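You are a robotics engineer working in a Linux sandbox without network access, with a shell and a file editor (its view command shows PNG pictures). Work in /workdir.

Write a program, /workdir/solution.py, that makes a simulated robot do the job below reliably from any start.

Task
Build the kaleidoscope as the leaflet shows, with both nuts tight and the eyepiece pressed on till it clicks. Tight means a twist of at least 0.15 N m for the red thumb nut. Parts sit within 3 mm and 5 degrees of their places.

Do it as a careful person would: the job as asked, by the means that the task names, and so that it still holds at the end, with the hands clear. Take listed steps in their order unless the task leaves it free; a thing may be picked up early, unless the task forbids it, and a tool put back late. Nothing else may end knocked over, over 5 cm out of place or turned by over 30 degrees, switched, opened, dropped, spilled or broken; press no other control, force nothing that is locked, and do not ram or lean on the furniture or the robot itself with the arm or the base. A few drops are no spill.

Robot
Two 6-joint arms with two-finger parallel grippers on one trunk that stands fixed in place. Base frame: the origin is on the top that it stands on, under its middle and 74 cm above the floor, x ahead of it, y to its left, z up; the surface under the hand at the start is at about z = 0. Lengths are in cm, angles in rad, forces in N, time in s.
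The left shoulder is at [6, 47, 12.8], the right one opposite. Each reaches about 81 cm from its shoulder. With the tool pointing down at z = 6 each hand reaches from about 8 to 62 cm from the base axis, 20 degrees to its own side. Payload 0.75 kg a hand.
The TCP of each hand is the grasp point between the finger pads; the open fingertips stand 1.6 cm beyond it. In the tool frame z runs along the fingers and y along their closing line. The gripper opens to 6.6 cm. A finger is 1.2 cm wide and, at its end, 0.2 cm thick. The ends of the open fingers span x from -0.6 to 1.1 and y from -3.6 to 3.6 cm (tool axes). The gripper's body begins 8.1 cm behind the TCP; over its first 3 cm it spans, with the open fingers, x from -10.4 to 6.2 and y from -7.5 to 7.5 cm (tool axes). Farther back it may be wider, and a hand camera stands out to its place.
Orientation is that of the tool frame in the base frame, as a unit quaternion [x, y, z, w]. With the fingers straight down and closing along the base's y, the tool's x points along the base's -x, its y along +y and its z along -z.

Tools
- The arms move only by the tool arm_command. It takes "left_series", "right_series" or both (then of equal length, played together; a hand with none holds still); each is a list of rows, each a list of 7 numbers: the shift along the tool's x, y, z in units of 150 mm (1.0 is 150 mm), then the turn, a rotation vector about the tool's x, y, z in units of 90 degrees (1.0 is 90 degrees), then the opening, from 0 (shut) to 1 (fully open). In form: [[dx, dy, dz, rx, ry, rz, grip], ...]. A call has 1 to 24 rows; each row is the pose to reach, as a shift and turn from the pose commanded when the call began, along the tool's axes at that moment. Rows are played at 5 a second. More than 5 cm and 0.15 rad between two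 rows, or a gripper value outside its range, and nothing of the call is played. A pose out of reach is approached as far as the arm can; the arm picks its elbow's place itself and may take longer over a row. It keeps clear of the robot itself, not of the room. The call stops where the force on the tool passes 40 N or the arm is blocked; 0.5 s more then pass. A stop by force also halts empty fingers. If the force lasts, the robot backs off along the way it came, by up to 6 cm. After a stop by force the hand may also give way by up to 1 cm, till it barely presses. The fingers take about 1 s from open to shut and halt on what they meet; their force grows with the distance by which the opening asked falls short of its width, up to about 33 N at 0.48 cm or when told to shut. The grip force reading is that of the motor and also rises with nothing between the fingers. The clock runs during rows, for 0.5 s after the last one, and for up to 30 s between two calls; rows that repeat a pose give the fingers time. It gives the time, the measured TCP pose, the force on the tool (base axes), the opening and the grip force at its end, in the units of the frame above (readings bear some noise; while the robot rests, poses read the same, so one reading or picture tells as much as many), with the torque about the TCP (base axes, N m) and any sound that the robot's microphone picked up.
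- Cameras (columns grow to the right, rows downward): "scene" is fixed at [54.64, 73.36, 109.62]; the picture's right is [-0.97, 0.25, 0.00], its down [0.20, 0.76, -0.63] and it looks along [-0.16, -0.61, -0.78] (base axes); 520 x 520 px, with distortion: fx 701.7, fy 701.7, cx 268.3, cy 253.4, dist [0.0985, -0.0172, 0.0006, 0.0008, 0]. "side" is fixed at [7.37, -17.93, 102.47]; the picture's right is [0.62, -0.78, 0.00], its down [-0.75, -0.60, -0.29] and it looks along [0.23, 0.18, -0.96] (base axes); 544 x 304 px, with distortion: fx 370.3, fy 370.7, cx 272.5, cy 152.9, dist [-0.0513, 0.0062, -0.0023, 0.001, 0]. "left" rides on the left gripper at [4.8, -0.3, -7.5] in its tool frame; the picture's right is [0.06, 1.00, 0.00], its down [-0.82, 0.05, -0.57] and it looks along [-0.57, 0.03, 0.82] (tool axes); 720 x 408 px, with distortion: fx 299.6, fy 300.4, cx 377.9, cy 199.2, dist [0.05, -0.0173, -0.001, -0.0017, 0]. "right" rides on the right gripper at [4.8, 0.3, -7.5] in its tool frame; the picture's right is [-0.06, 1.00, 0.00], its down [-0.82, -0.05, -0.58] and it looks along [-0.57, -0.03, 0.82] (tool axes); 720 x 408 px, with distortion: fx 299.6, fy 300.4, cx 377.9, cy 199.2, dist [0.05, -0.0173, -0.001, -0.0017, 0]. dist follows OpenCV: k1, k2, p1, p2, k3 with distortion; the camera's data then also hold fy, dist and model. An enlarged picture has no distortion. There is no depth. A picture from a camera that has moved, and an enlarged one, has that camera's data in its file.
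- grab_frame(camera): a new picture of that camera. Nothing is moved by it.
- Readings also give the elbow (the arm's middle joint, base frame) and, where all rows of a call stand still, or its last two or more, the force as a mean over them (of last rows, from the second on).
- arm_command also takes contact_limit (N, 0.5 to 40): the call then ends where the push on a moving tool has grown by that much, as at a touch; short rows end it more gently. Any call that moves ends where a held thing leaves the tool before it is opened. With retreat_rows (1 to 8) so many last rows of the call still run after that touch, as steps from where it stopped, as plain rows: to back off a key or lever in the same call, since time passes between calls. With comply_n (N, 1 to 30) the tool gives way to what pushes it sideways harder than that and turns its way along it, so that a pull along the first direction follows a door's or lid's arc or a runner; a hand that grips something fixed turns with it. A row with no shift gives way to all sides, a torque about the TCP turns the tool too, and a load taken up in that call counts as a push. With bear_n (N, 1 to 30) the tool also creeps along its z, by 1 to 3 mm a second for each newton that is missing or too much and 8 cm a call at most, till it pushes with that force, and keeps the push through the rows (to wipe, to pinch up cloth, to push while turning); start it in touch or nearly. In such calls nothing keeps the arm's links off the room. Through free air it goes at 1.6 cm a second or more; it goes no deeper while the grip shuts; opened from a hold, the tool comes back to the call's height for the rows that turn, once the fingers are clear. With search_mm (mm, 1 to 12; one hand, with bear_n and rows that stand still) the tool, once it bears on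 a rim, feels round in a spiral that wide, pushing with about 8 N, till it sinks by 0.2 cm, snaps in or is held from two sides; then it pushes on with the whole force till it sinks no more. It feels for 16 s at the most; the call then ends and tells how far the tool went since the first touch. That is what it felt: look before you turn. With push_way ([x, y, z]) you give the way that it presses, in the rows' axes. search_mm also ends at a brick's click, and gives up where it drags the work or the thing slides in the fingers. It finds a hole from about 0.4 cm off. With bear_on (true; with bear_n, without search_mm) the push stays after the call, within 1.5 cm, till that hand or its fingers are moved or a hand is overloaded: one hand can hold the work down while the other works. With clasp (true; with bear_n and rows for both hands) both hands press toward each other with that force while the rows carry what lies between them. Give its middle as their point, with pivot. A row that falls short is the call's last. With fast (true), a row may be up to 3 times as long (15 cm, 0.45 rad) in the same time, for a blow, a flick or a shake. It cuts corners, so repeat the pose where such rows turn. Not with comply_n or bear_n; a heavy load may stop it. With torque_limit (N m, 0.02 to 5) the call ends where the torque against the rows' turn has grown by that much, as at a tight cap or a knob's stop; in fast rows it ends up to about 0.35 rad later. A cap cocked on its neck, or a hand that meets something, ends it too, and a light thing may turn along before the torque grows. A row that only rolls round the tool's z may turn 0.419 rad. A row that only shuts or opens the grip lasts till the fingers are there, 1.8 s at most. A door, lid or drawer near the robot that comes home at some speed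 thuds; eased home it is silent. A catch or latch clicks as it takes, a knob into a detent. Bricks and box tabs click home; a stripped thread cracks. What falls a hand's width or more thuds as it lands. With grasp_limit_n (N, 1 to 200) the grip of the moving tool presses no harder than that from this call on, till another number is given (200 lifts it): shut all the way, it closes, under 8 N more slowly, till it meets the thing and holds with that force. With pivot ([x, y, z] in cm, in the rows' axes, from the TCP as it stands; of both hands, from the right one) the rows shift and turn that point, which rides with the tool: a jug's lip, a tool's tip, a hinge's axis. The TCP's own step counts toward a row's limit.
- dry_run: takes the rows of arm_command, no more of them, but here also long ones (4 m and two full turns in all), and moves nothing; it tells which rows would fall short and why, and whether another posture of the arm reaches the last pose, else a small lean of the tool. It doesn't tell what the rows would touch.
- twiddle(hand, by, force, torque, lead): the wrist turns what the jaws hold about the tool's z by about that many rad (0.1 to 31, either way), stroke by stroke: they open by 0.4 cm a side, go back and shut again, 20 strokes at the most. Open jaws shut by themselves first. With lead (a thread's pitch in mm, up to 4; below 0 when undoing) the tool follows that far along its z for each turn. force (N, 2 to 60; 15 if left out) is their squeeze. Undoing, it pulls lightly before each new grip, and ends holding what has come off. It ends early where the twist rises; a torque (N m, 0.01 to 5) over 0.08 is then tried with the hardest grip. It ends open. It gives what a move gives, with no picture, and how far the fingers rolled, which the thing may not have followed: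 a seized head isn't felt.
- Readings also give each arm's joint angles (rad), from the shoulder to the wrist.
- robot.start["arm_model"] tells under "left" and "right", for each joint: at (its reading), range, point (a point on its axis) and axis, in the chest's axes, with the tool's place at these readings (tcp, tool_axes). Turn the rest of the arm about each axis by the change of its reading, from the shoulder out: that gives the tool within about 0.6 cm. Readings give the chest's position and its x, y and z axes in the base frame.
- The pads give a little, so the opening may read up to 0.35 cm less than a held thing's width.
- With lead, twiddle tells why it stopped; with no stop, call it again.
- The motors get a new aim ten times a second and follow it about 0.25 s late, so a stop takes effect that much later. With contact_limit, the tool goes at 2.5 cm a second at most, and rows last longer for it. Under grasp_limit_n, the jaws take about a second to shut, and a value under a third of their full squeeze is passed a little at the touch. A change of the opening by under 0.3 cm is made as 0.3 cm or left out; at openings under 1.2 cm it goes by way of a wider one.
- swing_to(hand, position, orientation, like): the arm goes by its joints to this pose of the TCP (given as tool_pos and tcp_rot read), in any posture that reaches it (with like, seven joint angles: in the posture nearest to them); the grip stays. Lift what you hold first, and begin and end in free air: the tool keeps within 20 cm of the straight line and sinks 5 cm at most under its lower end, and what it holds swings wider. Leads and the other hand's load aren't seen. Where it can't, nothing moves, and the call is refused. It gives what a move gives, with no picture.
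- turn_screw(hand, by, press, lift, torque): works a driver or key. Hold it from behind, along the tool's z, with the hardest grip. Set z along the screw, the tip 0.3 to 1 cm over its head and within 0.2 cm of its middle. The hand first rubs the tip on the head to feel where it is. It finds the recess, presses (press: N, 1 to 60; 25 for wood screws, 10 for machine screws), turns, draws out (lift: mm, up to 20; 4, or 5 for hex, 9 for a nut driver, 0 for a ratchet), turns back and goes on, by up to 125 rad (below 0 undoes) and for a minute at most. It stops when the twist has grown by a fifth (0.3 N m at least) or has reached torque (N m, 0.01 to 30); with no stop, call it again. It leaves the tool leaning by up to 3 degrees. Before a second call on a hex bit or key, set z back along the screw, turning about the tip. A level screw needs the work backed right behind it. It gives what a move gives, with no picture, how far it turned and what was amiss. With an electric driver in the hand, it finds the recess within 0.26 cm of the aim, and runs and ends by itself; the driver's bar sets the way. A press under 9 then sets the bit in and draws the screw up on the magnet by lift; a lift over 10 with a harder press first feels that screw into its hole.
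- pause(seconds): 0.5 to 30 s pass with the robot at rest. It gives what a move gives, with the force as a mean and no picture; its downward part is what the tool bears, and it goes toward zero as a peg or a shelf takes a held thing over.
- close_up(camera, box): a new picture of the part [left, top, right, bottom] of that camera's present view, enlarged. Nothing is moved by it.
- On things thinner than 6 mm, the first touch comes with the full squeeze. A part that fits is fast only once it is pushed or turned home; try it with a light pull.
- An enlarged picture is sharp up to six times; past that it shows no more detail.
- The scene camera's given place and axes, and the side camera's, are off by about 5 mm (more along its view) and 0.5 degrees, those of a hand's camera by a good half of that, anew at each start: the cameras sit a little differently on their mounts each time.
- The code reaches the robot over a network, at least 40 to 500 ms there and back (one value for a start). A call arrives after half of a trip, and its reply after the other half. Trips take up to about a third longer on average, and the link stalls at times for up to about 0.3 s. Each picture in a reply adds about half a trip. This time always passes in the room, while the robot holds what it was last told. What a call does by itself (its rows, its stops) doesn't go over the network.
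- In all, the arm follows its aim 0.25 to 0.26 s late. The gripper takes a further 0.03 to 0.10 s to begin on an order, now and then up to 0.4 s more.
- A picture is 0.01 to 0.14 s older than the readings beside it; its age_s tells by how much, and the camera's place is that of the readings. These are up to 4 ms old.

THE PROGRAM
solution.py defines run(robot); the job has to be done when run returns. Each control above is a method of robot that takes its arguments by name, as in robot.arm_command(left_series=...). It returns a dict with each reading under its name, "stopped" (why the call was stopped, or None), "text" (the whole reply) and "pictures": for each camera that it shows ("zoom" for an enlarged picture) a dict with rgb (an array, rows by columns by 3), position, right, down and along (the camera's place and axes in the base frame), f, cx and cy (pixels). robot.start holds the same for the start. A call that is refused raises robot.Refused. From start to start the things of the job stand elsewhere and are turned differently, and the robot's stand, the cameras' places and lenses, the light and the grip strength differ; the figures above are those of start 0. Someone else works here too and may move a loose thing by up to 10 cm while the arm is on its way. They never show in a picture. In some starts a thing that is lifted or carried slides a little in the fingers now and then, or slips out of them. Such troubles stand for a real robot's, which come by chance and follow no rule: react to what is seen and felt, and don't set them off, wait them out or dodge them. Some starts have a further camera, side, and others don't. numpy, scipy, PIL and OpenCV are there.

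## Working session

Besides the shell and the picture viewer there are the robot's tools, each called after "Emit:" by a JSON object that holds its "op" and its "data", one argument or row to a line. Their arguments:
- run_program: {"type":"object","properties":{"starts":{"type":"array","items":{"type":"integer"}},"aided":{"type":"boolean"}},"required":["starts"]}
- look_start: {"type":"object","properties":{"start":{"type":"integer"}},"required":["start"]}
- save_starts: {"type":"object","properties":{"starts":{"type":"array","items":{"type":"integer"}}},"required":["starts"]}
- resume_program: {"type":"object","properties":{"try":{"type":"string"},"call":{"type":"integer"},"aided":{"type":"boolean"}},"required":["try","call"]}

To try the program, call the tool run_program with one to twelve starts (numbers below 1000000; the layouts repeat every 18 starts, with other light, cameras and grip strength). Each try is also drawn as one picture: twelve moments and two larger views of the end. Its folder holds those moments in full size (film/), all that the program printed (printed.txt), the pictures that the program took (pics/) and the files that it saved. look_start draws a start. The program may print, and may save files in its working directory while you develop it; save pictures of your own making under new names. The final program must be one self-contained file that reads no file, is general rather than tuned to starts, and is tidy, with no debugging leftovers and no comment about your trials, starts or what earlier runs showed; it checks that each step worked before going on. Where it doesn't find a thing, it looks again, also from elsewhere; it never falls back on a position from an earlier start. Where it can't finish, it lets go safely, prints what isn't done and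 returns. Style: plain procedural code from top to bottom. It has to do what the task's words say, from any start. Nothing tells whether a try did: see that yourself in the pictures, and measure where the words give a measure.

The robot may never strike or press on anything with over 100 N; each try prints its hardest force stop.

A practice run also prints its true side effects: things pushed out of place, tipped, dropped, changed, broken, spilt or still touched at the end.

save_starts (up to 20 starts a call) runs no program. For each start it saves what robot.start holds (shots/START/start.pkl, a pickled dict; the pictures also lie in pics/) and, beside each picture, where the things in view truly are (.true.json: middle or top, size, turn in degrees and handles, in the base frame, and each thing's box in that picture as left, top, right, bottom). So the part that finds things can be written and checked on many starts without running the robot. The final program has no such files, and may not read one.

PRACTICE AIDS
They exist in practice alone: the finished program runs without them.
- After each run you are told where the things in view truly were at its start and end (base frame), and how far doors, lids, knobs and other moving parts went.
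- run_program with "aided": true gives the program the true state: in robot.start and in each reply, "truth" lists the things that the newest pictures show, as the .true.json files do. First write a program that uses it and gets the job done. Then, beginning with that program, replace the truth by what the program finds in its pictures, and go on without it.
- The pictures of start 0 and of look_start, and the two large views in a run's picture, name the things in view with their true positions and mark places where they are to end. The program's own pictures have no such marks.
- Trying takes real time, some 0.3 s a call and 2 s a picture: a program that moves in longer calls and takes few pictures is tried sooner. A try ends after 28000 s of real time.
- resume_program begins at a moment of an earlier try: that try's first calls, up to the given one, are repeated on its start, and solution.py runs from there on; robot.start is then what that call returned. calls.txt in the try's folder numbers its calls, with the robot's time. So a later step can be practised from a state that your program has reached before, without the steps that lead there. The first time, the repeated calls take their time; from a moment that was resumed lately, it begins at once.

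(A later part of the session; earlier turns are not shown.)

```bash
cd /workdir && wc -l src/*.py && cat src/40_arm.py src/45_moves.py
```

```text
   19 src/00_head.py
   94 src/10_geometry.py
  127 src/20_solids.py
  161 src/25_shapes.py
  203 src/30_vision.py
  113 src/40_arm.py
  129 src/45_moves.py
  114 src/50_look.py
  176 src/55_find.py
  232 src/60_plan.py
  174 src/62_survey.py
  306 src/70_work.py
   81 src/80_run.py
 1929 total

# ---------------------------------------------------------------- the arms

SOFTNESS = np.array([0.1, 0.095, 0.118, 1.0, 1.3, 1.3]) * DEG
TRUNK = (bar_shape(4, 60), np.eye(4))


def turn_z(a):
    c, s = np.cos(a), np.sin(a)
    return np.array([[c, -s, 0], [s, c, 0], [0, 0, 1]])


def turn_y(a):
    c, s = np.cos(a), np.sin(a)
    return np.array([[c, 0, s], [0, 1, 0], [-s, 0, c]])


def joints_for(arm, T):
    """Waist, shoulder, elbow, forearm roll, wrist pitch and wrist roll for a tool pose, elbow up."""
    to_wrist = T[:3, 3] - T[:3, 2] * arm.lengths[2] - arm.shoulder
    upper, fore = arm.lengths[:2]
    bend = np.arccos(np.clip((to_wrist @ to_wrist - upper ** 2 - fore ** 2) / (2 * upper * fore), -1, 1))
    waist = heading_of(to_wrist)
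    pitch = np.arctan2(size(to_wrist[:2]), to_wrist[2]) - np.arctan2(fore * np.sin(bend), upper + fore * np.cos(bend))
    W = (turn_z(waist) @ turn_y(pitch + bend)).T @ T[:3, :3]
    return np.array([waist, pitch, bend, np.arctan2(W[1, 2], W[0, 2]), np.arccos(np.clip(W[2, 2], -1, 1)), np.arctan2(W[2, 1], -W[2, 0])])


def links_at(arm, q):
    """The elbow, the wrist, the six joint axes and the tool pose."""
    waist = turn_z(q[0])
    fore = waist @ turn_y(q[1] + q[2])
    rolled = fore @ turn_z(q[3])
    R = rolled @ turn_y(q[4]) @ turn_z(q[5])
    elbow = arm.shoulder + (waist @ turn_y(q[1]))[:, 2] * arm.lengths[0]
    wrist = elbow + fore[:, 2] * arm.lengths[1]
    axes = np.array([UP, waist[:, 1], waist[:, 1], fore[:, 2], rolled[:, 1], R[:, 2]])
    return elbow, wrist, axes, frame(R, wrist + R[:, 2] * arm.lengths[2])


def new_arm(start, hand):
    model = start["arm_model"][hand]
    chest = frame(np.array(start["chest axes"]).T, start["chest position"])
    points = apply(chest, np.array(model["point"])[[1, 3, 5]].tolist() + [model["tcp"]])
    arm = SimpleNamespace(hand=hand, shoulder=points[0], lengths=np.linalg.norm(np.diff(points, axis=0), axis=1))
    q = joints_for(arm, frame(chest[:3, :3] @ np.array(model["tool_axes"]).T, points[3]))
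    moving = [0, 1, 3, 4, 5, 6]
    signs = np.sign((links_at(arm, q)[2] * (np.array(model["axis"])[moving] @ chest[:3, :3].T)).sum(1))
    arm.limits = np.sort(q[:, None] + signs[:, None] * (np.array(model["range"]) - np.array(model["at"])[:, None])[moving], axis=1)
    arm.errors, arm.drift, arm.load, arm.load_pose = np.zeros(18), np.zeros(6), None, None
    arm.command, arm.command_known, arm.opening = read_pose(start, hand), False, FULL_GAP
    arm.read_mount = inv(arm.command) @ camera_pose(start["pictures"][hand])
    return arm


def strain(arm, q):
    """How awkward a posture is: infinite at the ends of the joints, at full stretch and with a straight wrist."""
    room = min((q - arm.limits[:, 0]).min(), (arm.limits[:, 1] - q).min())
    if room < 0.15 or q[2] < 0.33 or q[4] < 0.3 or abs(q[3]) > 2:
        return np.inf
    return 0.3 / q[2] + 0.3 / q[4] + 0.3 * abs(q[3]) + 0.1 * abs(q[5]) + 0.05 / room


def arm_bodies(arm, q, gap):
    """The hand, the forearm, the upper arm and the stand as (shape, pose) pairs."""
    elbow, wrist = links_at(arm, q + arm.errors[:6])[:2]
    bodies = [(hand_shape(round(gap, 1)), true_pose(arm, q))]
    ground = arm.shoulder * [1, 1, 0]
    for start, end, half_width in ((wrist, elbow, 3.5), (arm.shoulder, elbow, 3), (ground, arm.shoulder, 6.5), (ground, ground + UP, 9.5)):
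        bodies.append((bar_shape(half_width, round(size(end - start))), frame(turn_between(UP, end - start), start)))
    return bodies


def joint_slopes(arm, q):
    """How the tool turns and shifts, in its own axes, with each joint."""
    elbow, wrist, axes, T = links_at(arm, q)
    pivots = np.array([arm.shoulder, arm.shoulder, elbow, wrist, wrist, wrist])
    return np.vstack([T[:3, :3].T @ axes.T, T[:3, :3].T @ np.cross(axes, T[:3, 3] - pivots).T])


def joint_loads(arm, q):
    """The torque (N m) that the arm's own weight puts on each joint."""
    elbow, wrist, axes, T = links_at(arm, q)
    pivots = np.array([arm.shoulder, arm.shoulder, elbow, wrist, wrist, wrist])
    weights = 0.01 * np.array([[7.8, 7.2, 7.8]] * 2 + [[0, 7.2, 7.8]] + [[0, 0, 7.8]] * 3)
    middles = np.array([(arm.shoulder + 2 * elbow) / 3, elbow + 0.55 * (wrist - elbow), apply(T, [-1, 0, -11])])
    levers = weights @ middles - weights.sum(1)[:, None] * pivots
    return axes[:, 1] * levers[:, 0] - axes[:, 0] * levers[:, 1]


def sag_and_play(arm, q):
    """Where each joint rests against its command, and how far friction lets it stay to either side of that."""
    loads = joint_loads(arm, q)
    sag = np.array([0, 0.33, 0, 0, -0.1, 0]) * DEG + SOFTNESS * [0, 1, 1, 1, 1, 0] * loads
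    slack = np.array([0.14, 0, 0, 0.12, 0.16, 0.13]) + np.array([0, 0.105, 0.085, 0, 0, 0]) * np.abs(loads)
    return sag, slack * DEG


def joint_errors(arm, q):
    return arm.errors[:6] + np.array([0, 0.01, 0.18, -0.4, -0.3, 0]) * DEG * joint_loads(arm, q)


def true_pose(arm, q):
    """Where the tool truly is at these joint readings. The errors are those of joints, tool and shoulder."""
    T = shifted(links_at(arm, q + joint_errors(arm, q))[3], -arm.shoulder)
    return shifted(small_pose(arm.errors[12:]) @ T @ small_pose(arm.errors[6:12]), arm.shoulder)


def readings_for(arm, T):
    T = inv(small_pose(arm.errors[12:])) @ shifted(T, -arm.shoulder) @ inv(small_pose(arm.errors[6:12]))
    q = joints_for(arm, shifted(T, arm.shoulder))
    return q - joint_errors(arm, q)



# ---------------------------------------------------------------- moving

def other(hand):
    return HANDS[1 - HANDS.index(hand)]


def read_pose(reply, hand):
    return frame(Rotation.from_quat(reply[hand + "_tcp_rot"]).as_matrix(), reply[hand + "_tool_pos"])


def set_reading(job, hand, T):
    arm = job.arms[hand]
    arm.joints = joints_for(arm, T)
    job.poses[hand] = true_pose(arm, arm.joints)
    if arm.load:
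        job.poses[arm.load] = job.poses[hand] @ arm.load_pose


def take_readings(job, reply):
    for hand, arm in job.arms.items():
        set_reading(job, hand, read_pose(reply, hand))
        arm.gap, arm.joint_readings = reply[hand + "_finger_gap"], reply[hand + "_joint angles"]
    job.clicked |= any(sound in reply["text"].partition("heard:")[2] for sound in ("snap", "click"))
    return reply


def play(job, hand, steps, **options):
    """Plays steps (turn and shift) from the commanded pose, and keeps track of the pose that is commanded afterwards."""
    arm = job.arms[hand]
    rows = [[*(step[3:] / 15).tolist(), *(step[:3] / (np.pi / 2)).tolist(), arm.opening / FULL_GAP] for step in steps]
    reply = take_readings(job, job.robot.arm_command(**{hand + "_series": rows}, **options))
    arm.command = arm.command @ small_pose(steps[-1])
    if reply["stopped"] or "bear_n" in options:
        measured = "is now the measured one" in reply["text"]
        arm.command = links_at(arm, arm.joints - (0 if measured else sag_and_play(arm, arm.joints)[0]))[3]
        arm.command_known, arm.drift = False, np.zeros(6)
    return reply


def follow(job, hand, path, push=(0, 0, 0)):
    """Takes the joints along a path of readings. Each command leads its joint by the sag, the play and the push (N)."""
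    arm = job.arms[hand]
    commands, before = [arm.command], arm.joints
    for q in path:
        sag, slack = sag_and_play(arm, q)
        yielding = SOFTNESS * (joint_slopes(arm, q)[3:].T @ (links_at(arm, q)[3][:3, :3].T @ push)) / 100
        lead = slack * np.clip((q + yielding - before) / (0.12 * DEG), -1, 1) + yielding - sag - arm.drift
        for aim in ([before, q] if len(commands) == 1 and len(path) > 1 else [q]):
            goal, last = links_at(arm, aim + lead)[3], commands[-1]
            step = pose_error(inv(last) @ goal)
            count = int(max(size(step[3:]) / 4.8, size(step[:3]) / 0.145)) + 1
            commands += [blend(last, goal, (k + 1) / count) for k in range(count)]
        before = q
    commands.append(commands[-1])
    for first in range(1, len(commands), 20):
        reply = play(job, hand, [pose_error(inv(arm.command) @ T) for T in commands[first:first + 20]])
        if reply["stopped"]:
            break
    return reply


def straight(arm, A, B, stride):
    step = pose_error(inv(A) @ B)
    count = int(max(size(step[3:]) / stride, size(step[:3]) / (0.04 * stride))) + 1
    return [readings_for(arm, blend(A, B, (k + 1) / count)) for k in range(count)]


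def joint_line(a, b):
    count = int(np.abs((b - a) * [13, 13, 13, 8, 8, 8]).max()) + 1
    return [a + (b - a) * (k + 1) / count for k in range(count)]


def glide(job, hand, goal, stride=1.5, **options):
    return follow(job, hand, straight(job.arms[hand], job.poses[hand], goal, stride), **options)


def settle(job, hand, goal, within=0.08, point=(0, 0, 0)):
    """Glides to a pose and corrects the tool till this point of it is there. Gives up, and tells so, where it is held back."""
    arm, drift = job.arms[hand], job.arms[hand].drift
    for count in range(6):
        before = arm.joints
        if glide(job, hand, goal)["stopped"]:
            return False
        miss = apply(job.poses[hand], point) - apply(goal, point)
        if size(miss * [1, 1, 0.5]) < within and size(turn_of(goal[:3, :3].T @ job.poses[hand][:3, :3])) < DEG:
            return True
        if size(miss) > 0.9 - 0.12 * count:
            arm.drift = drift
            return False
        sag, slack = sag_and_play(arm, arm.joints)
        rest = joints_for(arm, arm.command) + sag + arm.drift
        arm.drift = np.clip(arm.drift + 0.35 * (arm.joints - np.clip(before, rest - slack, rest + slack)), -1.5 * DEG, 1.5 * DEG)
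    return True


def set_opening(job, hand, opening):
    job.arms[hand].opening = float(np.clip(opening, 0, FULL_GAP))
    return play(job, hand, [np.zeros(6)])


def grips_it(job, hand):
    arm = job.arms[hand]
    return arm.opening == 0 and abs(arm.gap - arm.load_width + 0.12) < 0.4


def roll(job, hand, angle, stride=0.41, x=0.0, **options):
    """Turns the tool round its z, about the point at x between the fingers."""
    count = int(abs(angle) / stride) + 1
    for first in range(0, count, 24):
        angles = angle / count * np.arange(1, min(count - first, 24) + 1)
        reply = play(job, hand, [np.array([0, 0, a, x - x * np.cos(a), -x * np.sin(a), 0]) for a in angles], **options)
        if reply["stopped"]:
            break
    return reply


def regain_command(job, hand):
    """After a stop the commanded pose is only guessed; a swing to the present pose makes it known again."""
    arm = job.arms[hand]
    if not arm.command_known:
        command = links_at(arm, arm.joints - sag_and_play(arm, arm.joints)[0])[3]
        try:
            take_readings(job, job.robot.swing_to(hand=hand, position=command[:3, 3].tolist(), like=arm.joint_readings,
                                                  orientation=Rotation.from_matrix(command[:3, :3]).as_quat().tolist()))
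            arm.command, arm.command_known, arm.drift = command, True, np.zeros(6)
        except job.robot.Refused:
            pass
```

```bash
cd /workdir && cat src/60_plan.py
```

```text
# ---------------------------------------------------------------- keeping clear of things

LIFT, HIGH = 3.5, 13.0
BACK = frame(None, [0, 0, -4.0])


def points_of(job, name):
    return apply(job.poses[name], job.shapes[name].cloud)


def ground_at(job, points, margin=0.0):
    on_board = (np.abs(apply(inv(job.poses["board"]), points)[..., :2]) < np.array([25, 30]) + margin).all(-1)
    return np.where(on_board, BOARD_TOP, 0.0)


def obstacles(job, hand, name=None, pose=None):
    """Points on all that this hand has to keep clear of, with the part called name at the given pose."""
    poses = {**job.poses, name: pose}
    arm, neighbour = job.arms[hand], job.arms[other(hand)]
    bodies = [(job.shapes[n], poses[n]) for n in poses if n in job.shapes and (n != arm.load or n == name)]
    bodies += arm_bodies(neighbour, neighbour.joints, neighbour.gap) + [TRUNK]
    round_stand = [ring_points(11.5, z, 45, arm.shoulder[:2]) for z in np.arange(0.5, 24, 1.6)]
    return cKDTree(np.vstack([apply(T, shape.cloud) for shape, T in bodies] + round_stand))


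def clearances(job, tree, shape, T, enough, floor=0.0):
    """How far each solid of a body is from the obstacles, the ground, the height floor and a wall behind the board, up to enough."""
    rooms, back, wall = [], inv(T), job.poses["board"][0] @ [25, 0, 0, 1]
    for solid in shape.solids:
        corners = apply(T, solid.corners)
        room = min(enough, wall - corners[:, 0].max())
        if corners[:, 2].min() - enough < max(BOARD_TOP, floor):
            room = min(room, (corners[:, 2] - np.maximum(ground_at(job, corners, 0.4), floor)).min())
        near = tree.query_ball_point(apply(T, solid.middle), solid.radius + enough, return_sorted=False)
        if near:
            room = min(room, (apply(back, tree.data[near]) @ solid.planes[:, :3].T + solid.planes[:, 3]).max(1).min())
        rooms.append(room)
    return np.array(rooms)


def room_at(job, hand, tree, q, enough, floor=0.0):
    arm = job.arms[hand]
    T = true_pose(arm, q)
    room = clearances(job, tree, hand_shape(round(max(arm.gap, arm.opening), 1)), T, enough, floor).min()
    return min(room, clearances(job, tree, job.shapes[arm.load], T @ arm.load_pose, enough).min()) if arm.load else room


def raised(arm, T, shift):
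    q = readings_for(arm, shifted(T, shift))
    return q + max(0.25 - q[2], 0) * np.array([0, -0.5, 1, 0, -0.5, 0])


def travel(job, hand, goal, margin=1.6):
    """Goes to a pose by a free way: low with a load, else over all that may stand unseen. Tells whether it got there."""
    arm = job.arms[hand]
    regain_command(job, hand)
    tree, first, last = obstacles(job, hand), arm.joints, readings_for(arm, goal)
    near_first, near_last = (room_at(job, hand, tree, q, margin) - 0.3 for q in (first, last))
    shifts = ((0, 0, 0), (0, 0, 3), (0, 0, 7), (0, 0, 12), (0, 0, 18), (6, 0, 13))
    rises = sorted(product(shifts, shifts, (0, 0.25, 0.6)), key=lambda r: sum(r[0]) + 0.8 * sum(r[1]) + 30 * r[2])
    wishes = [(margin, HIGH)] * (not arm.load and size((goal - job.poses[hand])[:2, 3]) > 4) + [(margin, 0), (margin / 2.5, 0)]
    for (wanted, floor), (rise, descent, arch) in product(wishes, rises):
        a, b = raised(arm, job.poses[hand], rise), raised(arm, goal, descent)
        if max(any(rise) * np.abs(a - first).max(), any(descent) * np.abs(b - last).max()) > 1.2:
            continue
        top = (a + b) / 2 - [0, arch, 0, 0, 0, 0]
        across = joint_line(a, top) + joint_line(top, b) if arch else joint_line(a, b)
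        up = joint_line(first, a) + [a] if any(rise) else []
        down = [b] + joint_line(b, last) if any(descent) else []
        legs = (([a] + across[::-1], wanted, floor), (up, near_first, 0), (down, near_last, 0))
        if all(room_at(job, hand, tree, q, wanted, low) >= min(needed, wanted) for leg, needed, low in legs for q in leg):
            return not follow(job, hand, up + across + down)["stopped"]
    return False


# ---------------------------------------------------------------- choosing grips

def new_grip(pose, width, cost, spares=(1.7, 0.8), least=0.15):
    """The tool's pose in a part's frame, the width gripped, the spare openings to choose from and the least room for a finger."""
    return SimpleNamespace(pose=pose, width=width, cost=cost, spares=spares, least=least)


def grips(name):
    """The firm grips of a part, and the awkward ones, by its very top or from end to end, that get it out of a tight place."""
    spec, firm, awkward = PARTS[name], [], []
    leans = range(-45, 46, 15) if "wheel" in name or name == "arm" else range(-150, 151, 15)
    for side, lean in product((0, 180) if name == "arm" else (0,), leans):
        R = tool_turn(side * DEG, lean * DEG)
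        T = frame(R, [spec.hold_x, 0, spec.holds[abs(lean) > 90]] - R @ PAD)
        firm.append(new_grip(T, spec.width, abs(lean) / 60))
        if lean % 90 == 0:
            awkward.append(new_grip(T @ frame(None, -UP * 0.25), spec.width, 4, (0.8, 0.3), 0))
        if lean == 0 and name in SMALL:
            awkward += [new_grip(T @ frame(None, [x, 0, spec.holds[0] - 1.85]), spec.width, 4, (0.3,), -0.08) for x in (-0.45, 0.45)]
    if name in SMALL and name != "eyepiece":
        for sign in (-1, 1):
            R = np.array([[0, 0, 1], [sign, 0, 0], [0, sign, 0]])
            awkward.append(new_grip(frame(R, UP * 0.9 - R @ PAD), 1.85, 2))
    return firm, awkward


def presses(height):
    """How the lowest edges of the fingertips can stand at this height on a part's axis, in the form of its grips."""
    result = []
    for lean in range(-45, 46, 15):
        R = tool_turn(0, lean * DEG)
        T = frame(R, UP * height - R @ [0.4 + 0.5 * np.sign(lean), 0, TIP])
        result.append(new_grip(T, 2.0, abs(lean) / 20, (0,)))
    return result


def crowding(job, tree, grip, opening, stations):
    """The cost of what is near the hand at these poses; the fingers may come nearer than the rest of it."""
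    shape = hand_shape(opening)
    fingers = np.isin(np.arange(len(shape.solids)), (0, 2))
    rooms = np.full(len(fingers), 1.5)
    for T in stations:
        rooms = np.minimum(rooms, clearances(job, tree, shape, T, 1.5))
        if (rooms < np.where(fingers, grip.least, 0.25)).any():
            return np.inf
    return np.where(fingers, 0.25 * np.maximum(1 / (rooms + 0.15 - grip.least) - 1.6, 0), 1 / rooms.clip(0.2) - 1 / 1.5).sum()


def ways_to_hold(job, name, pose, rise, choice):
    """For each hand and grip that can hold a part at this pose: the best spin about the part's axis, opening and cost.

    The more tries with this part have failed, the more chance has a say, so that the next try differs.
    """
    ways = {}
    for hand, arm in job.arms.items():
        tree = obstacles(job, hand, name, pose)
        for k, grip in enumerate(choice):
            options, chance = [], job.rng.uniform(0, 0.4 * job.failures)
            for spin in [0.0] if name == "arm" else np.arange(24) * 15 * DEG:
                T = pose @ frame(turn_z(spin)) @ grip.pose
                cameras = apply(T, [[6.2, 0, -7], [-9.4, 0, -10]])
                if T[2, 2] < 0.05 and abs(T[2, 1]) < 0.6 and cameras[:, 2].min() > 0.5:
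                    stations = [T, T @ BACK, shifted(T, UP * rise)]
                    postures = [joints_for(arm, S) for S in stations]
                    if np.ptp(postures, axis=0).max() < 1:
                        low_over_table = any(point[2] < 4 and ground_at(job, point) == 0 for point in cameras)
                        cost = max(strain(arm, q) for q in postures) + 2 * abs(T[2, 1]) + 2 * low_over_table
                        cost += chance + job.rng.uniform(0, 0.4 * job.failures)
                        stations += [shifted(T, UP * rise * share) for share in (0.25, 0.6)]
                        options += [(cost + 0.7 * n, spin, spare, stations) for n, spare in enumerate(grip.spares)]
            best = np.inf
            for cost, spin, spare, stations in sorted(options, key=lambda option: option[0]):
                if cost < best - 0.2:
                    opening = min(round(grip.width + spare, 1), FULL_GAP)
                    cost += crowding(job, tree, grip, opening, stations)
                    if cost < best:
                        best, ways[hand, k] = cost, SimpleNamespace(cost=cost, spin=spin, opening=opening, grip=grip)
    return ways


def way_as_held(job, hand, pose, rise):
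    """How a hand can have its load at this pose, just as it holds it now; None if it can't, or if the load has slipped out."""
    arm = job.arms[hand]
    held = new_grip(inv(arm.load_pose), arm.load_width, 0, least=0)
    return ways_to_hold(job, arm.load, pose, rise, [held]).get((hand, 0)) if grips_it(job, hand) else None


def best_move(picks, stops):
    """The cheapest way to take a part in one grip from where it is to one of the stops."""
    moves = [SimpleNamespace(cost=pick.cost + pick.grip.cost + stop.ways[key].cost + stop.to_go, hand=key[0], place=stop.place,
                             grip=frame(turn_z(pick.spin)) @ pick.grip.pose, spin=stop.ways[key].spin - pick.spin,
                             width=pick.grip.width, opening=pick.opening, release=max(stop.ways[key].opening, pick.grip.width + 0.8))
             for stop in stops for key, pick in picks.items() if key in stop.ways]
    return min(moves, key=lambda move: move.cost, default=None)


def free_spots(job, name, count):
    """Level places for a part, on the board or before it, clear of all else and handy for both arms."""
    cells = grid([30, 0, 0], [20, 30], 2.0).reshape(-1, 3)
    cells = cells[np.abs(apply(inv(job.poses["board"]), cells)[:, 1]) < 26]
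    radius = np.linalg.norm(job.shapes[name].cloud[:, :2], axis=1).max()
    radius = max(radius, job.shapes[name].cloud[:, 2].max() / 2) + 1.5
    cells[:, 2] = ground_at(job, cells, radius)
    cells = cells[cells[:, 2] == ground_at(job, cells, -radius)]
    things = np.vstack([points_of(job, n) for n in job.poses if n in job.shapes and n != name] + [TRUNK[0].cloud])
    room = cKDTree(things[things[:, 2] < 14, :2]).query(cells[:, :2])[0] - radius
    farthest = np.max([np.linalg.norm((cells - arm.shoulder)[:, :2], axis=1) for arm in job.arms.values()], axis=0)
    merit = np.where(room > 0, np.minimum(room, 6) - 0.4 * np.maximum(farthest - 54, 0) + cells[:, 2], -np.inf)
    spots = []
    while len(spots) < count and merit.max() > -np.inf:
        spots.append(cells[merit.argmax()])
        merit[np.linalg.norm(cells - spots[-1], axis=1) < 10] = -np.inf
    return spots


def spare_places(job, name):
    """Groups of poses in which a part can be left for a while: upright, lying and upside down."""
    spots, cloud = free_spots(job, name, 5), job.shapes[name].cloud
    radius, height = np.linalg.norm(cloud[:, :2], axis=1).max(), cloud[:, 2].max()
    upright = [frame(turn_z(k * np.pi / 2), spot) for spot in spots for k in range(4 if name == "arm" else 1)]
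    lying = [[frame(turn_z(k * np.pi / 4) @ turn_y(np.pi / 2), spot + UP * radius) @ frame(None, -UP * height / 2) for k in range(8)]
             for spot in spots[:3]]
    upside_down = [frame(turn_y(np.pi), spot + UP * height) for spot in spots]
    return [upright] if "wheel" in name or name == "arm" else [upright, *lying, upside_down]


def seat_of(job, name):
    return job.poses[PARTS[name].host] @ PARTS[name].seat


def lift_for(job, name):
    """How far a part has to go straight up to come free."""
    x, y, height = (inv(seat_of(job, name)) @ job.poses[name])[:3, 3]
    return max(LIFT, PARTS[name].entry + 1.7 - height) if np.hypot(x, y) < 1 else LIFT


def plan_move(job, name, tight=False):
    """The next move of a part: to its seat if one grip does that, else to a place from where it can be taken further."""
    spec, (firm, awkward) = PARTS[name], grips(name)
    choice = firm + awkward * tight
    picks = ways_to_hold(job, name, job.poses[name], lift_for(job, name), choice)
    puts = ways_to_hold(job, name, shifted(seat_of(job, name), UP * spec.short), spec.entry + 1.5, firm)
    stops = [SimpleNamespace(place=None, ways=puts, to_go=0.0)]
    move = best_move(picks, stops)
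    if picks and puts and (not move or move.cost > 6):
        for places in spare_places(job, name):
            for place in places:
                ways = ways_to_hold(job, name, place, LIFT, choice)
                onward = best_move(ways, stops)
                if onward:
                    stops.append(SimpleNamespace(place=place, ways=ways, to_go=onward.cost + 1))
            move = best_move(picks, stops)
            if move and move.cost < 10:
                break
    return move if move or tight else plan_move(job, name, True)
```

```bash
cd /workdir && cat src/70_work.py src/80_run.py
```

```text
# ---------------------------------------------------------------- close looks

def carry_mounted(job):
    for name, seat in job.seats.items():
        job.poses[name] = job.poses[PARTS[name].host] @ seat


def tie_for(job, hand, name, doubted):
    """What is known of a body's pose: it is held, seated, the foot, or lies where it was last seen."""
    arm, T = job.arms[hand], job.poses[name]
    if name == arm.load:
        return tie(name, hand, arm.load_pose, [2, 6, 3], [0.3, 0.12, 0.3], inv(arm.load_pose) @ frame(None, PAD))
    if name == "foot":
        return tie(name, "base", levelled(T, BOARD_TOP), [0.25, 0.25, 2], [0.5, 0.5, 0.12])
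    if name in job.seats:
        spec = PARTS[name]
        leeway = (min(2.5, 5 / spec.holds[0]), [0.15, 0.15, 0.4]) if doubted else spec.leeway
        return tie(name, spec.host, job.seats[name], *leeway, frame(None, [spec.hold_x, 0, spec.holds[0]]))
    return tie(name, "base", T, [2, 2, 8], [0.8, 0.8, 0.12], frame(T[:3, :3].T, middle_of(job, name, np.eye(4))))


def other_poses(job, hand, name, doubted):
    """How else a part may be, against what holds it: slid or swung in the fingers, or higher or lower in its seat."""
    arm, spec = job.arms[hand], PARTS.get(name)
    if name == arm.load:
        return [frame(turn_y(angle), PAD + [x, 0, z]) @ shifted(arm.load_pose, -PAD)
                for angle, x, z in product((0, -0.25, 0.25), (0, -0.6, 0.6), (0, -0.6, 0.6))]
    if doubted:
        return [frame(job.seats[name][:3, :3], spec.seat[:3, 3] + UP * height) for height in np.arange(0, spec.entry + 0.4, 0.4)]
    return []


def best_relative(job, views, fit, tied, others):
    """Tries a tied part at other poses; gives the one that the pictures confirm clearly better, if any."""
    def merit(result):
        share, length = match(result, tied.name)
        return (share - 0.4) * length

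    best, found = 1.2 * max(merit(fit), 0) + 1, None
    for relative in others:
        poses = {**fit.poses, tied.name: fit.poses[tied.anchor] @ relative}
        ties = [SimpleNamespace(**{**vars(tied), "relative": relative})]
        trial = adjust(poses, job.shapes, [(view, tied.name) for view in views], ties, 0.3)
        if merit(trial) > best:
            best, found = merit(trial), inv(fit.poses[tied.anchor]) @ trial.poses[tied.name]
    return found


def in_view(job, camera, point):
    x, y, z = apply(inv(job.poses[camera] @ job.mounts[camera]), point)
    return abs(x) < z and abs(y) < 0.6 * z


def step_aside(job, hand, names):
    """Takes a watching hand to where its camera adds most to what it sees of these bodies now. Tells whether it got there."""
    arm, tree, options = job.arms[hand], obstacles(job, hand), []
    groups = [points_of(job, name)[::9] for name in names]
    known = [0.01 * np.eye(3) + sighting_gain(job, hand, arm.joints, points).mean(0) for points in groups]
    for heading, elevation in product(range(20, 150, 20), (30, 42, 55)):
        T = looking_pose(job, hand, groups[-1].mean(0), -np.sign(arm.shoulder[1]) * heading * DEG, elevation * DEG, 40)
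        q = readings_for(arm, T)
        if strain(arm, q) < 2 and room_at(job, hand, tree, q, 4, HIGH - 2) >= 4:
            gains = [sighting_gain(job, hand, q, points).mean(0) for points in groups]
            options.append((np.linalg.slogdet(np.add(known, gains))[1].sum(), T))
    return bool(options) and travel(job, hand, max(options, key=lambda option: option[0])[1], 3)


def sight(job, hand, names, doubted=False):
    """Fits these bodies to new pictures, as seen from this hand. Tells whether all of them are seen.

    At the foot the other hand looks too, from two sides if a part is held there. With doubted, the last of the bodies
    may well be out of its seat.
    """
    arm, watcher, last, views = job.arms[hand], other(hand), names[-1], []
    while names[0] in job.seats:
        names = [PARTS[names[0]].host] + names
    points = np.vstack([points_of(job, name)[::9] for name in names])
    if "foot" in names and in_view(job, watcher, points.mean(0)):
        views.append(still_view(job, watcher, points, 1.0))
    if "foot" in names and last == arm.load and step_aside(job, watcher, names[-2:]):
        views.append(still_view(job, watcher, points, 1.0))
    for k, view in enumerate(views):
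        view.holder = k
    ties = [tie(view.holder, "base", np.eye(4), 0.2, 0.1, view.mount) for view in views]
    views.append(close_view(job, hand, points, 1.0))
    ties += [tie_for(job, hand, name, doubted and name == last) for name in names]
    poses, sightings = {**job.poses, 0: np.eye(4), 1: np.eye(4)}, [(view, name) for view in views for name in names]
    if names[0] != arm.load:
        shift = best_shift(views[0], names[0], poses, job.shapes, 1.5)[0]
        along = (poses[views[0].holder] @ views[0].mount)[:3, 3] - poses[names[0]][:3, 3]
        shift -= along * shift[2] / max(along[2], 0.4 * size(along))
        for name in [names[0]] + list(job.seats) * (names[0] == "foot"):
            poses[name] = shifted(poses[name], shift)
    fit = adjust(poses, job.shapes, sightings, ties, 0.3)
    if match(fit, last)[0] < SURE:
        relative = best_relative(job, views, fit, ties[-1], other_poses(job, hand, last, doubted))
        if relative is not None:
            ties[-1].relative = relative
            fit = adjust({**fit.poses, last: fit.poses[ties[-1].anchor] @ relative}, job.shapes, sightings, ties, 0.3)
    if any(match(fit, name)[0] < (CLEAR + 0.04 if name == "foot" else SEEN) for name in names):
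        return False
    for name in names:
        job.poses[name] = fit.poses[name]
        if name == arm.load:
            arm.load_pose = inv(job.poses[hand]) @ fit.poses[name]
        elif name in job.seats:
            job.seats[name] = inv(fit.poses[PARTS[name].host]) @ fit.poses[name]
    carry_mounted(job)
    return True


def stand_by(job, hands=HANDS):
    """Takes empty hands aside, to where their cameras watch the foot, and opens them."""
    for hand in (hand for hand in hands if not job.arms[hand].load):
        heading = -80 * DEG if hand == "left" else 80 * DEG
        goal = looking_pose(job, hand, job.poses["foot"][:3, 3] + UP * 7, heading, 33 * DEG, 44)
        if size(goal[:3, 3] - job.poses[hand][:3, 3]) > 4 and travel(job, hand, goal) and job.arms[hand].opening < FULL_GAP:
            set_opening(job, hand, FULL_GAP)


def lose(job, name):
    job.last_seen[name] = job.poses.pop(name)[:3, 3]
    job.seats.pop(name, None)


def height_over_seat(job, name):
    return (inv(seat_of(job, name)) @ job.poses[name])[2, 3]


def sits_right(job, name, held=False):
    """Whether a part, as last seen, stands straight in its seat or on its thread; if it is held, whether it may be let go."""
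    spec, off = PARTS[name], inv(seat_of(job, name)) @ job.poses[name]
    hold = np.array([spec.hold_x, 0, spec.holds[0]])
    x, y, height = apply(off, hold) - hold
    turned = size(turn_of(off[:3, :3])) if name == "arm" else lean_of(off)
    return np.hypot(x, y) < 0.25 and -0.3 < height < (spec.short if held else spec.thread) + 0.25 and turned < 4 * DEG


def is_seated(job, hand, name):
    """Looks whether a part sits right. If it doesn't, it is noted as loose or as lost."""
    if not sight(job, hand, [name], doubted=True):
        lose(job, name)
    elif not sits_right(job, name):
        job.seats.pop(name)
    return name in job.seats


# ---------------------------------------------------------------- handling parts

def let_go(job, hand, opening):
    arm = job.arms[hand]
    arm.load, arm.opening = None, opening
    follow(job, hand, [arm.joints])
    glide(job, hand, job.poses[hand] @ BACK)


def pick_up(job, name, move):
    """Takes a part and lifts it. If it isn't where it was seen, it is noted as moved or lost."""
    hand, arm, lift = move.hand, job.arms[move.hand], lift_for(job, name)
    arm.opening, arm.load_width, planned = move.opening, move.width, job.poses[name] @ move.grip
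    if travel(job, hand, planned @ BACK) and sight(job, hand, [name]):
        goal = job.poses[name] @ move.grip
        if apart(planned, goal) > 1.2:
            return False
        if move.opening > move.width + 1 or settle(job, hand, goal @ frame(None, -UP * 0.8)):
            settle(job, hand, goal @ frame(None, UP * 0.25 * (move.opening < move.width + 0.5)), 0.12)
        if apart(job.poses[hand], goal) < 0.9:
            set_opening(job, hand, 0)
        if grips_it(job, hand):
            arm.load, arm.load_pose = name, inv(job.poses[hand]) @ job.poses[name]
            glide(job, hand, shifted(job.poses[hand], UP * lift), 1.0)
        if grips_it(job, hand):
            return True
        let_go(job, hand, move.opening)
    lose(job, name)
    return False


def put_down(job, hand, name, place, opening):
    """Sets the held part down at a place on the table or the board."""
    arm = job.arms[hand]
    if travel(job, hand, shifted(place @ inv(arm.load_pose), UP * 2.5)) and grips_it(job, hand):
        sight(job, hand, [name])
        glide(job, hand, shifted(place @ inv(arm.load_pose), UP * 0.3))
        glide(job, hand, shifted(place @ inv(arm.load_pose), UP * -0.15), 0.8)
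        job.poses[name] = shifted(job.poses[name], UP * (place[2, 3] - job.poses[name][2, 3]))
        let_go(job, hand, opening)


def set_aside(job, hand, name):
    """Frees a hand of a part that didn't get to its place: it is put down somewhere else, unless it has slipped out."""
    arm = job.arms[hand]
    for place in sum(spare_places(job, name), []):
        way = arm.load and way_as_held(job, hand, place, LIFT)
        if way:
            put_down(job, hand, name, place @ frame(turn_z(way.spin)), way.opening)
    if arm.load:
        let_go(job, hand, min(arm.load_width + 0.8, FULL_GAP))
        lose(job, name)


def lower_in(job, hand, name, goal):
    """Lowers the held part in short steps, with a feel for the way in if it catches. Tells whether it is seen to be in."""
    spec, arm = PARTS[name], job.arms[hand]
    heights = spec.entry - np.cumsum([0.6, 0.5] + [1.4] * 8)
    caught = any(glide(job, hand, goal(height), 0.8)["stopped"] or height_over_seat(job, name) > height + 0.42
                 for height in [*heights[heights > spec.short + 0.1], spec.short - 0.2])
    for feeling in (True,) if caught else (False, True):
        if feeling and grips_it(job, hand):
            play(job, hand, [np.zeros(6)], bear_n=8, search_mm=4, push_way=(arm.command[:3, :3].T @ -UP).tolist())
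        if not grips_it(job, hand) or height_over_seat(job, name) > spec.short + 0.6:
            break
        if sight(job, hand, [spec.host, name]) and sits_right(job, name, held=True):
            return True
    return False


def insert(job, hand, name):
    """Brings the held part over its seat, lowers it in and lets go of it. Tells whether it got that far."""
    spec, arm = PARTS[name], job.arms[hand]
    hover = spec.entry + 1.7

    def goal(height):
        return seat_of(job, name) @ frame(turn_z(way.spin), UP * height) @ inv(arm.load_pose)

    for _ in range(5):
        way = way_as_held(job, hand, shifted(seat_of(job, name), UP * spec.short), spec.entry + 1.5)
        if not way or not travel(job, hand, goal(hover)) or not grips_it(job, hand):
            return False
        planned, seen = goal(hover), sight(job, hand, [spec.host, name])
        if not seen and not find_foot_again(job):
            return False
        if not seen or apart(planned, goal(hover)) > 1.4:
            continue
        settle(job, hand, goal(spec.entry + 0.35), point=apply(arm.load_pose, [spec.hold_x, 0, 0]))
        if lower_in(job, hand, name, goal):
            job.seats[name] = spec.seat @ frame(turn_z(way.spin), UP * spec.thread)
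            let_go(job, hand, way.opening)
            carry_mounted(job)
            return True
        job.failures += 1
        glide(job, hand, shifted(job.poses[hand], UP * (hover - height_over_seat(job, name))), 0.8)
    return False


def wring(job, hand):
    """Presses on the held nut and turns it in small steps. Tells whether the wrist comes to bear the twist of a tight one."""
    follow(job, hand, [job.arms[hand].joints], push=-UP * 6)
    return any(roll(job, hand, 0.05, x=0.3)[hand + "_ft_torque"][2] > 0.25 for _ in range(16))


def screw_down(job, name):
    """Turns a nut down its thread in long strokes, the last ones slowly and with the nut in the middle of the pads.

    Where the twist stops one of them, it takes a new grip and wrings the nut tight.
    """
    def goal(height, x):
        nut = apply(seat_of(job, name), UP * (height_over_seat(job, name) + height + 0.35 + TIP))
        q = readings_for(arm, frame(tool_turn(0), nut) @ small_pose(arm.errors[6:12]))
        return true_pose(arm, np.append(q[:5], -2.8)) @ frame(None, [-x, 0, 0])

    hand = min(HANDS, key=lambda h: size(job.poses[name][:3, 3] - job.arms[h].shoulder))
    arm, snug, tight = job.arms[hand], False, False
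    stand_by(job)
    arm.opening, arm.load_width = 3.8, PARTS[name].width
    if not travel(job, hand, goal(2.5, 0)):
        return False
    for _ in range(14):
        regain_command(job, hand)
        if not sight(job, hand, [name], doubted=True):
            break
        stride, x = (0.1, 0.3) if snug or height_over_seat(job, name) < 0.25 else (0.41, 0.0)
        settle(job, hand, goal(0, x))
        set_opening(job, hand, 0)
        tight = snug and grips_it(job, hand) and wring(job, hand)
        if tight or not grips_it(job, hand):
            break
        if height_over_seat(job, name) > 0.5:
            follow(job, hand, [arm.joints], push=-UP * 4)
        snug = bool(roll(job, hand, 2.8 - arm.joints[5], stride, x, torque_limit=0.2)["stopped"])
        set_opening(job, hand, 3.8)
        roll(job, hand, -2.8 - arm.joints[5])
    let_go(job, hand, 3.8)
    return is_seated(job, hand, name) and tight and height_over_seat(job, name) < 0.2


def press_on(job, name):
    """Presses on a part with both fingertips, harder and harder, till it clicks."""
    stand_by(job)
    ways = ways_to_hold(job, name, job.poses[name], 0, presses(job.shapes[name].cloud[:, 2].max() + 0.5))
    if ways and not job.clicked:
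        (hand, _), way = min(ways.items(), key=lambda item: item[1].cost + item[1].grip.cost)
        arm, stance = job.arms[hand], frame(turn_z(way.spin)) @ way.grip.pose
        arm.opening = way.opening
        if not travel(job, hand, job.poses[name] @ stance @ BACK) or not is_seated(job, hand, name):
            return False
        goal = job.poses[name] @ stance
        settle(job, hand, goal)
        for force in range(6, 45, 5):
            if follow(job, hand, [readings_for(arm, shifted(goal, UP * -0.5))], push=-UP * force)["stopped"] or job.clicked:
                break
        glide(job, hand, goal @ BACK)
        return is_seated(job, hand, name) and job.clicked
    return job.clicked


# ---------------------------------------------------------------- the job

def new_job(robot):
    start = robot.start
    job = SimpleNamespace(robot=robot, arms={hand: new_arm(start, hand) for hand in HANDS}, shapes=all_shapes(),
                          poses={"base": np.eye(4)}, mounts={}, seats={}, last_seen={}, greys={}, clicked=False,
                          undone=list(PARTS), failures=0, rng=np.random.default_rng(0))
    for camera, picture in start["pictures"].items():
        job.mounts[camera] = job.arms[camera].read_mount if camera in HANDS else np.eye(4)
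        job.poses[camera] = camera_pose(picture)
    take_readings(job, start)
    return job


def free_hands(job):
    for hand, arm in job.arms.items():
        if arm.load:
            set_aside(job, hand, arm.load)


def mount_part(job, name):
    """Takes a part from wherever it is to its seat. Tells whether it is seen there."""
    job.failures = 0
    for _ in range(12):
        if name not in job.poses and not search_for(job, name):
            return False
        if sits_right(job, name):
            job.seats[name] = inv(job.poses[PARTS[name].host]) @ job.poses[name]
            return True
        stand_by(job)
        move, job.clicked = plan_move(job, name), False
        if move is None:
            lose(job, name)
        elif not pick_up(job, name, move):
            job.failures += 1
        elif move.place is not None:
            put_down(job, move.hand, name, move.place @ frame(turn_z(move.spin)), move.release)
        elif insert(job, move.hand, name) and is_seated(job, move.hand, name):
            return True
        free_hands(job)
    return False


def do_step(job, name):
    """One step of the leaflet: the part is seated, then a nut is tightened and the eyepiece pressed home."""
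    for _ in range(4):
        if name not in job.seats and not mount_part(job, name):
            return False
        if screw_down(job, name) if PARTS[name].thread else name != "eyepiece" or press_on(job, name):
            return True
    return False


def build(job):
    views = survey(job)
    if views is None:
        print("The board and the foot were not found.")
        return
    for name in sorted(PARTS, key=FINDING_ORDER.index):
        if not find_at(job, name, likely_places(job, views, name, grid(MIDDLE, TABLE, 0.5), (0,))):
            search_for(job, name)
    while job.undone and do_step(job, job.undone[0]):
        job.undone.pop(0)


def clear_hands(job):
    free_hands(job)
    if "board" in job.poses:
        stand_by(job)


def run(robot):
    job = new_job(robot)
    for task in (build, clear_hands):
        try:
            task(job)
        except robot.Refused as refusal:
            print("The robot refused a call:", refusal)
    print("Not done: " + ", ".join(job.undone) + "." if job.undone else "The kaleidoscope is built.")
```

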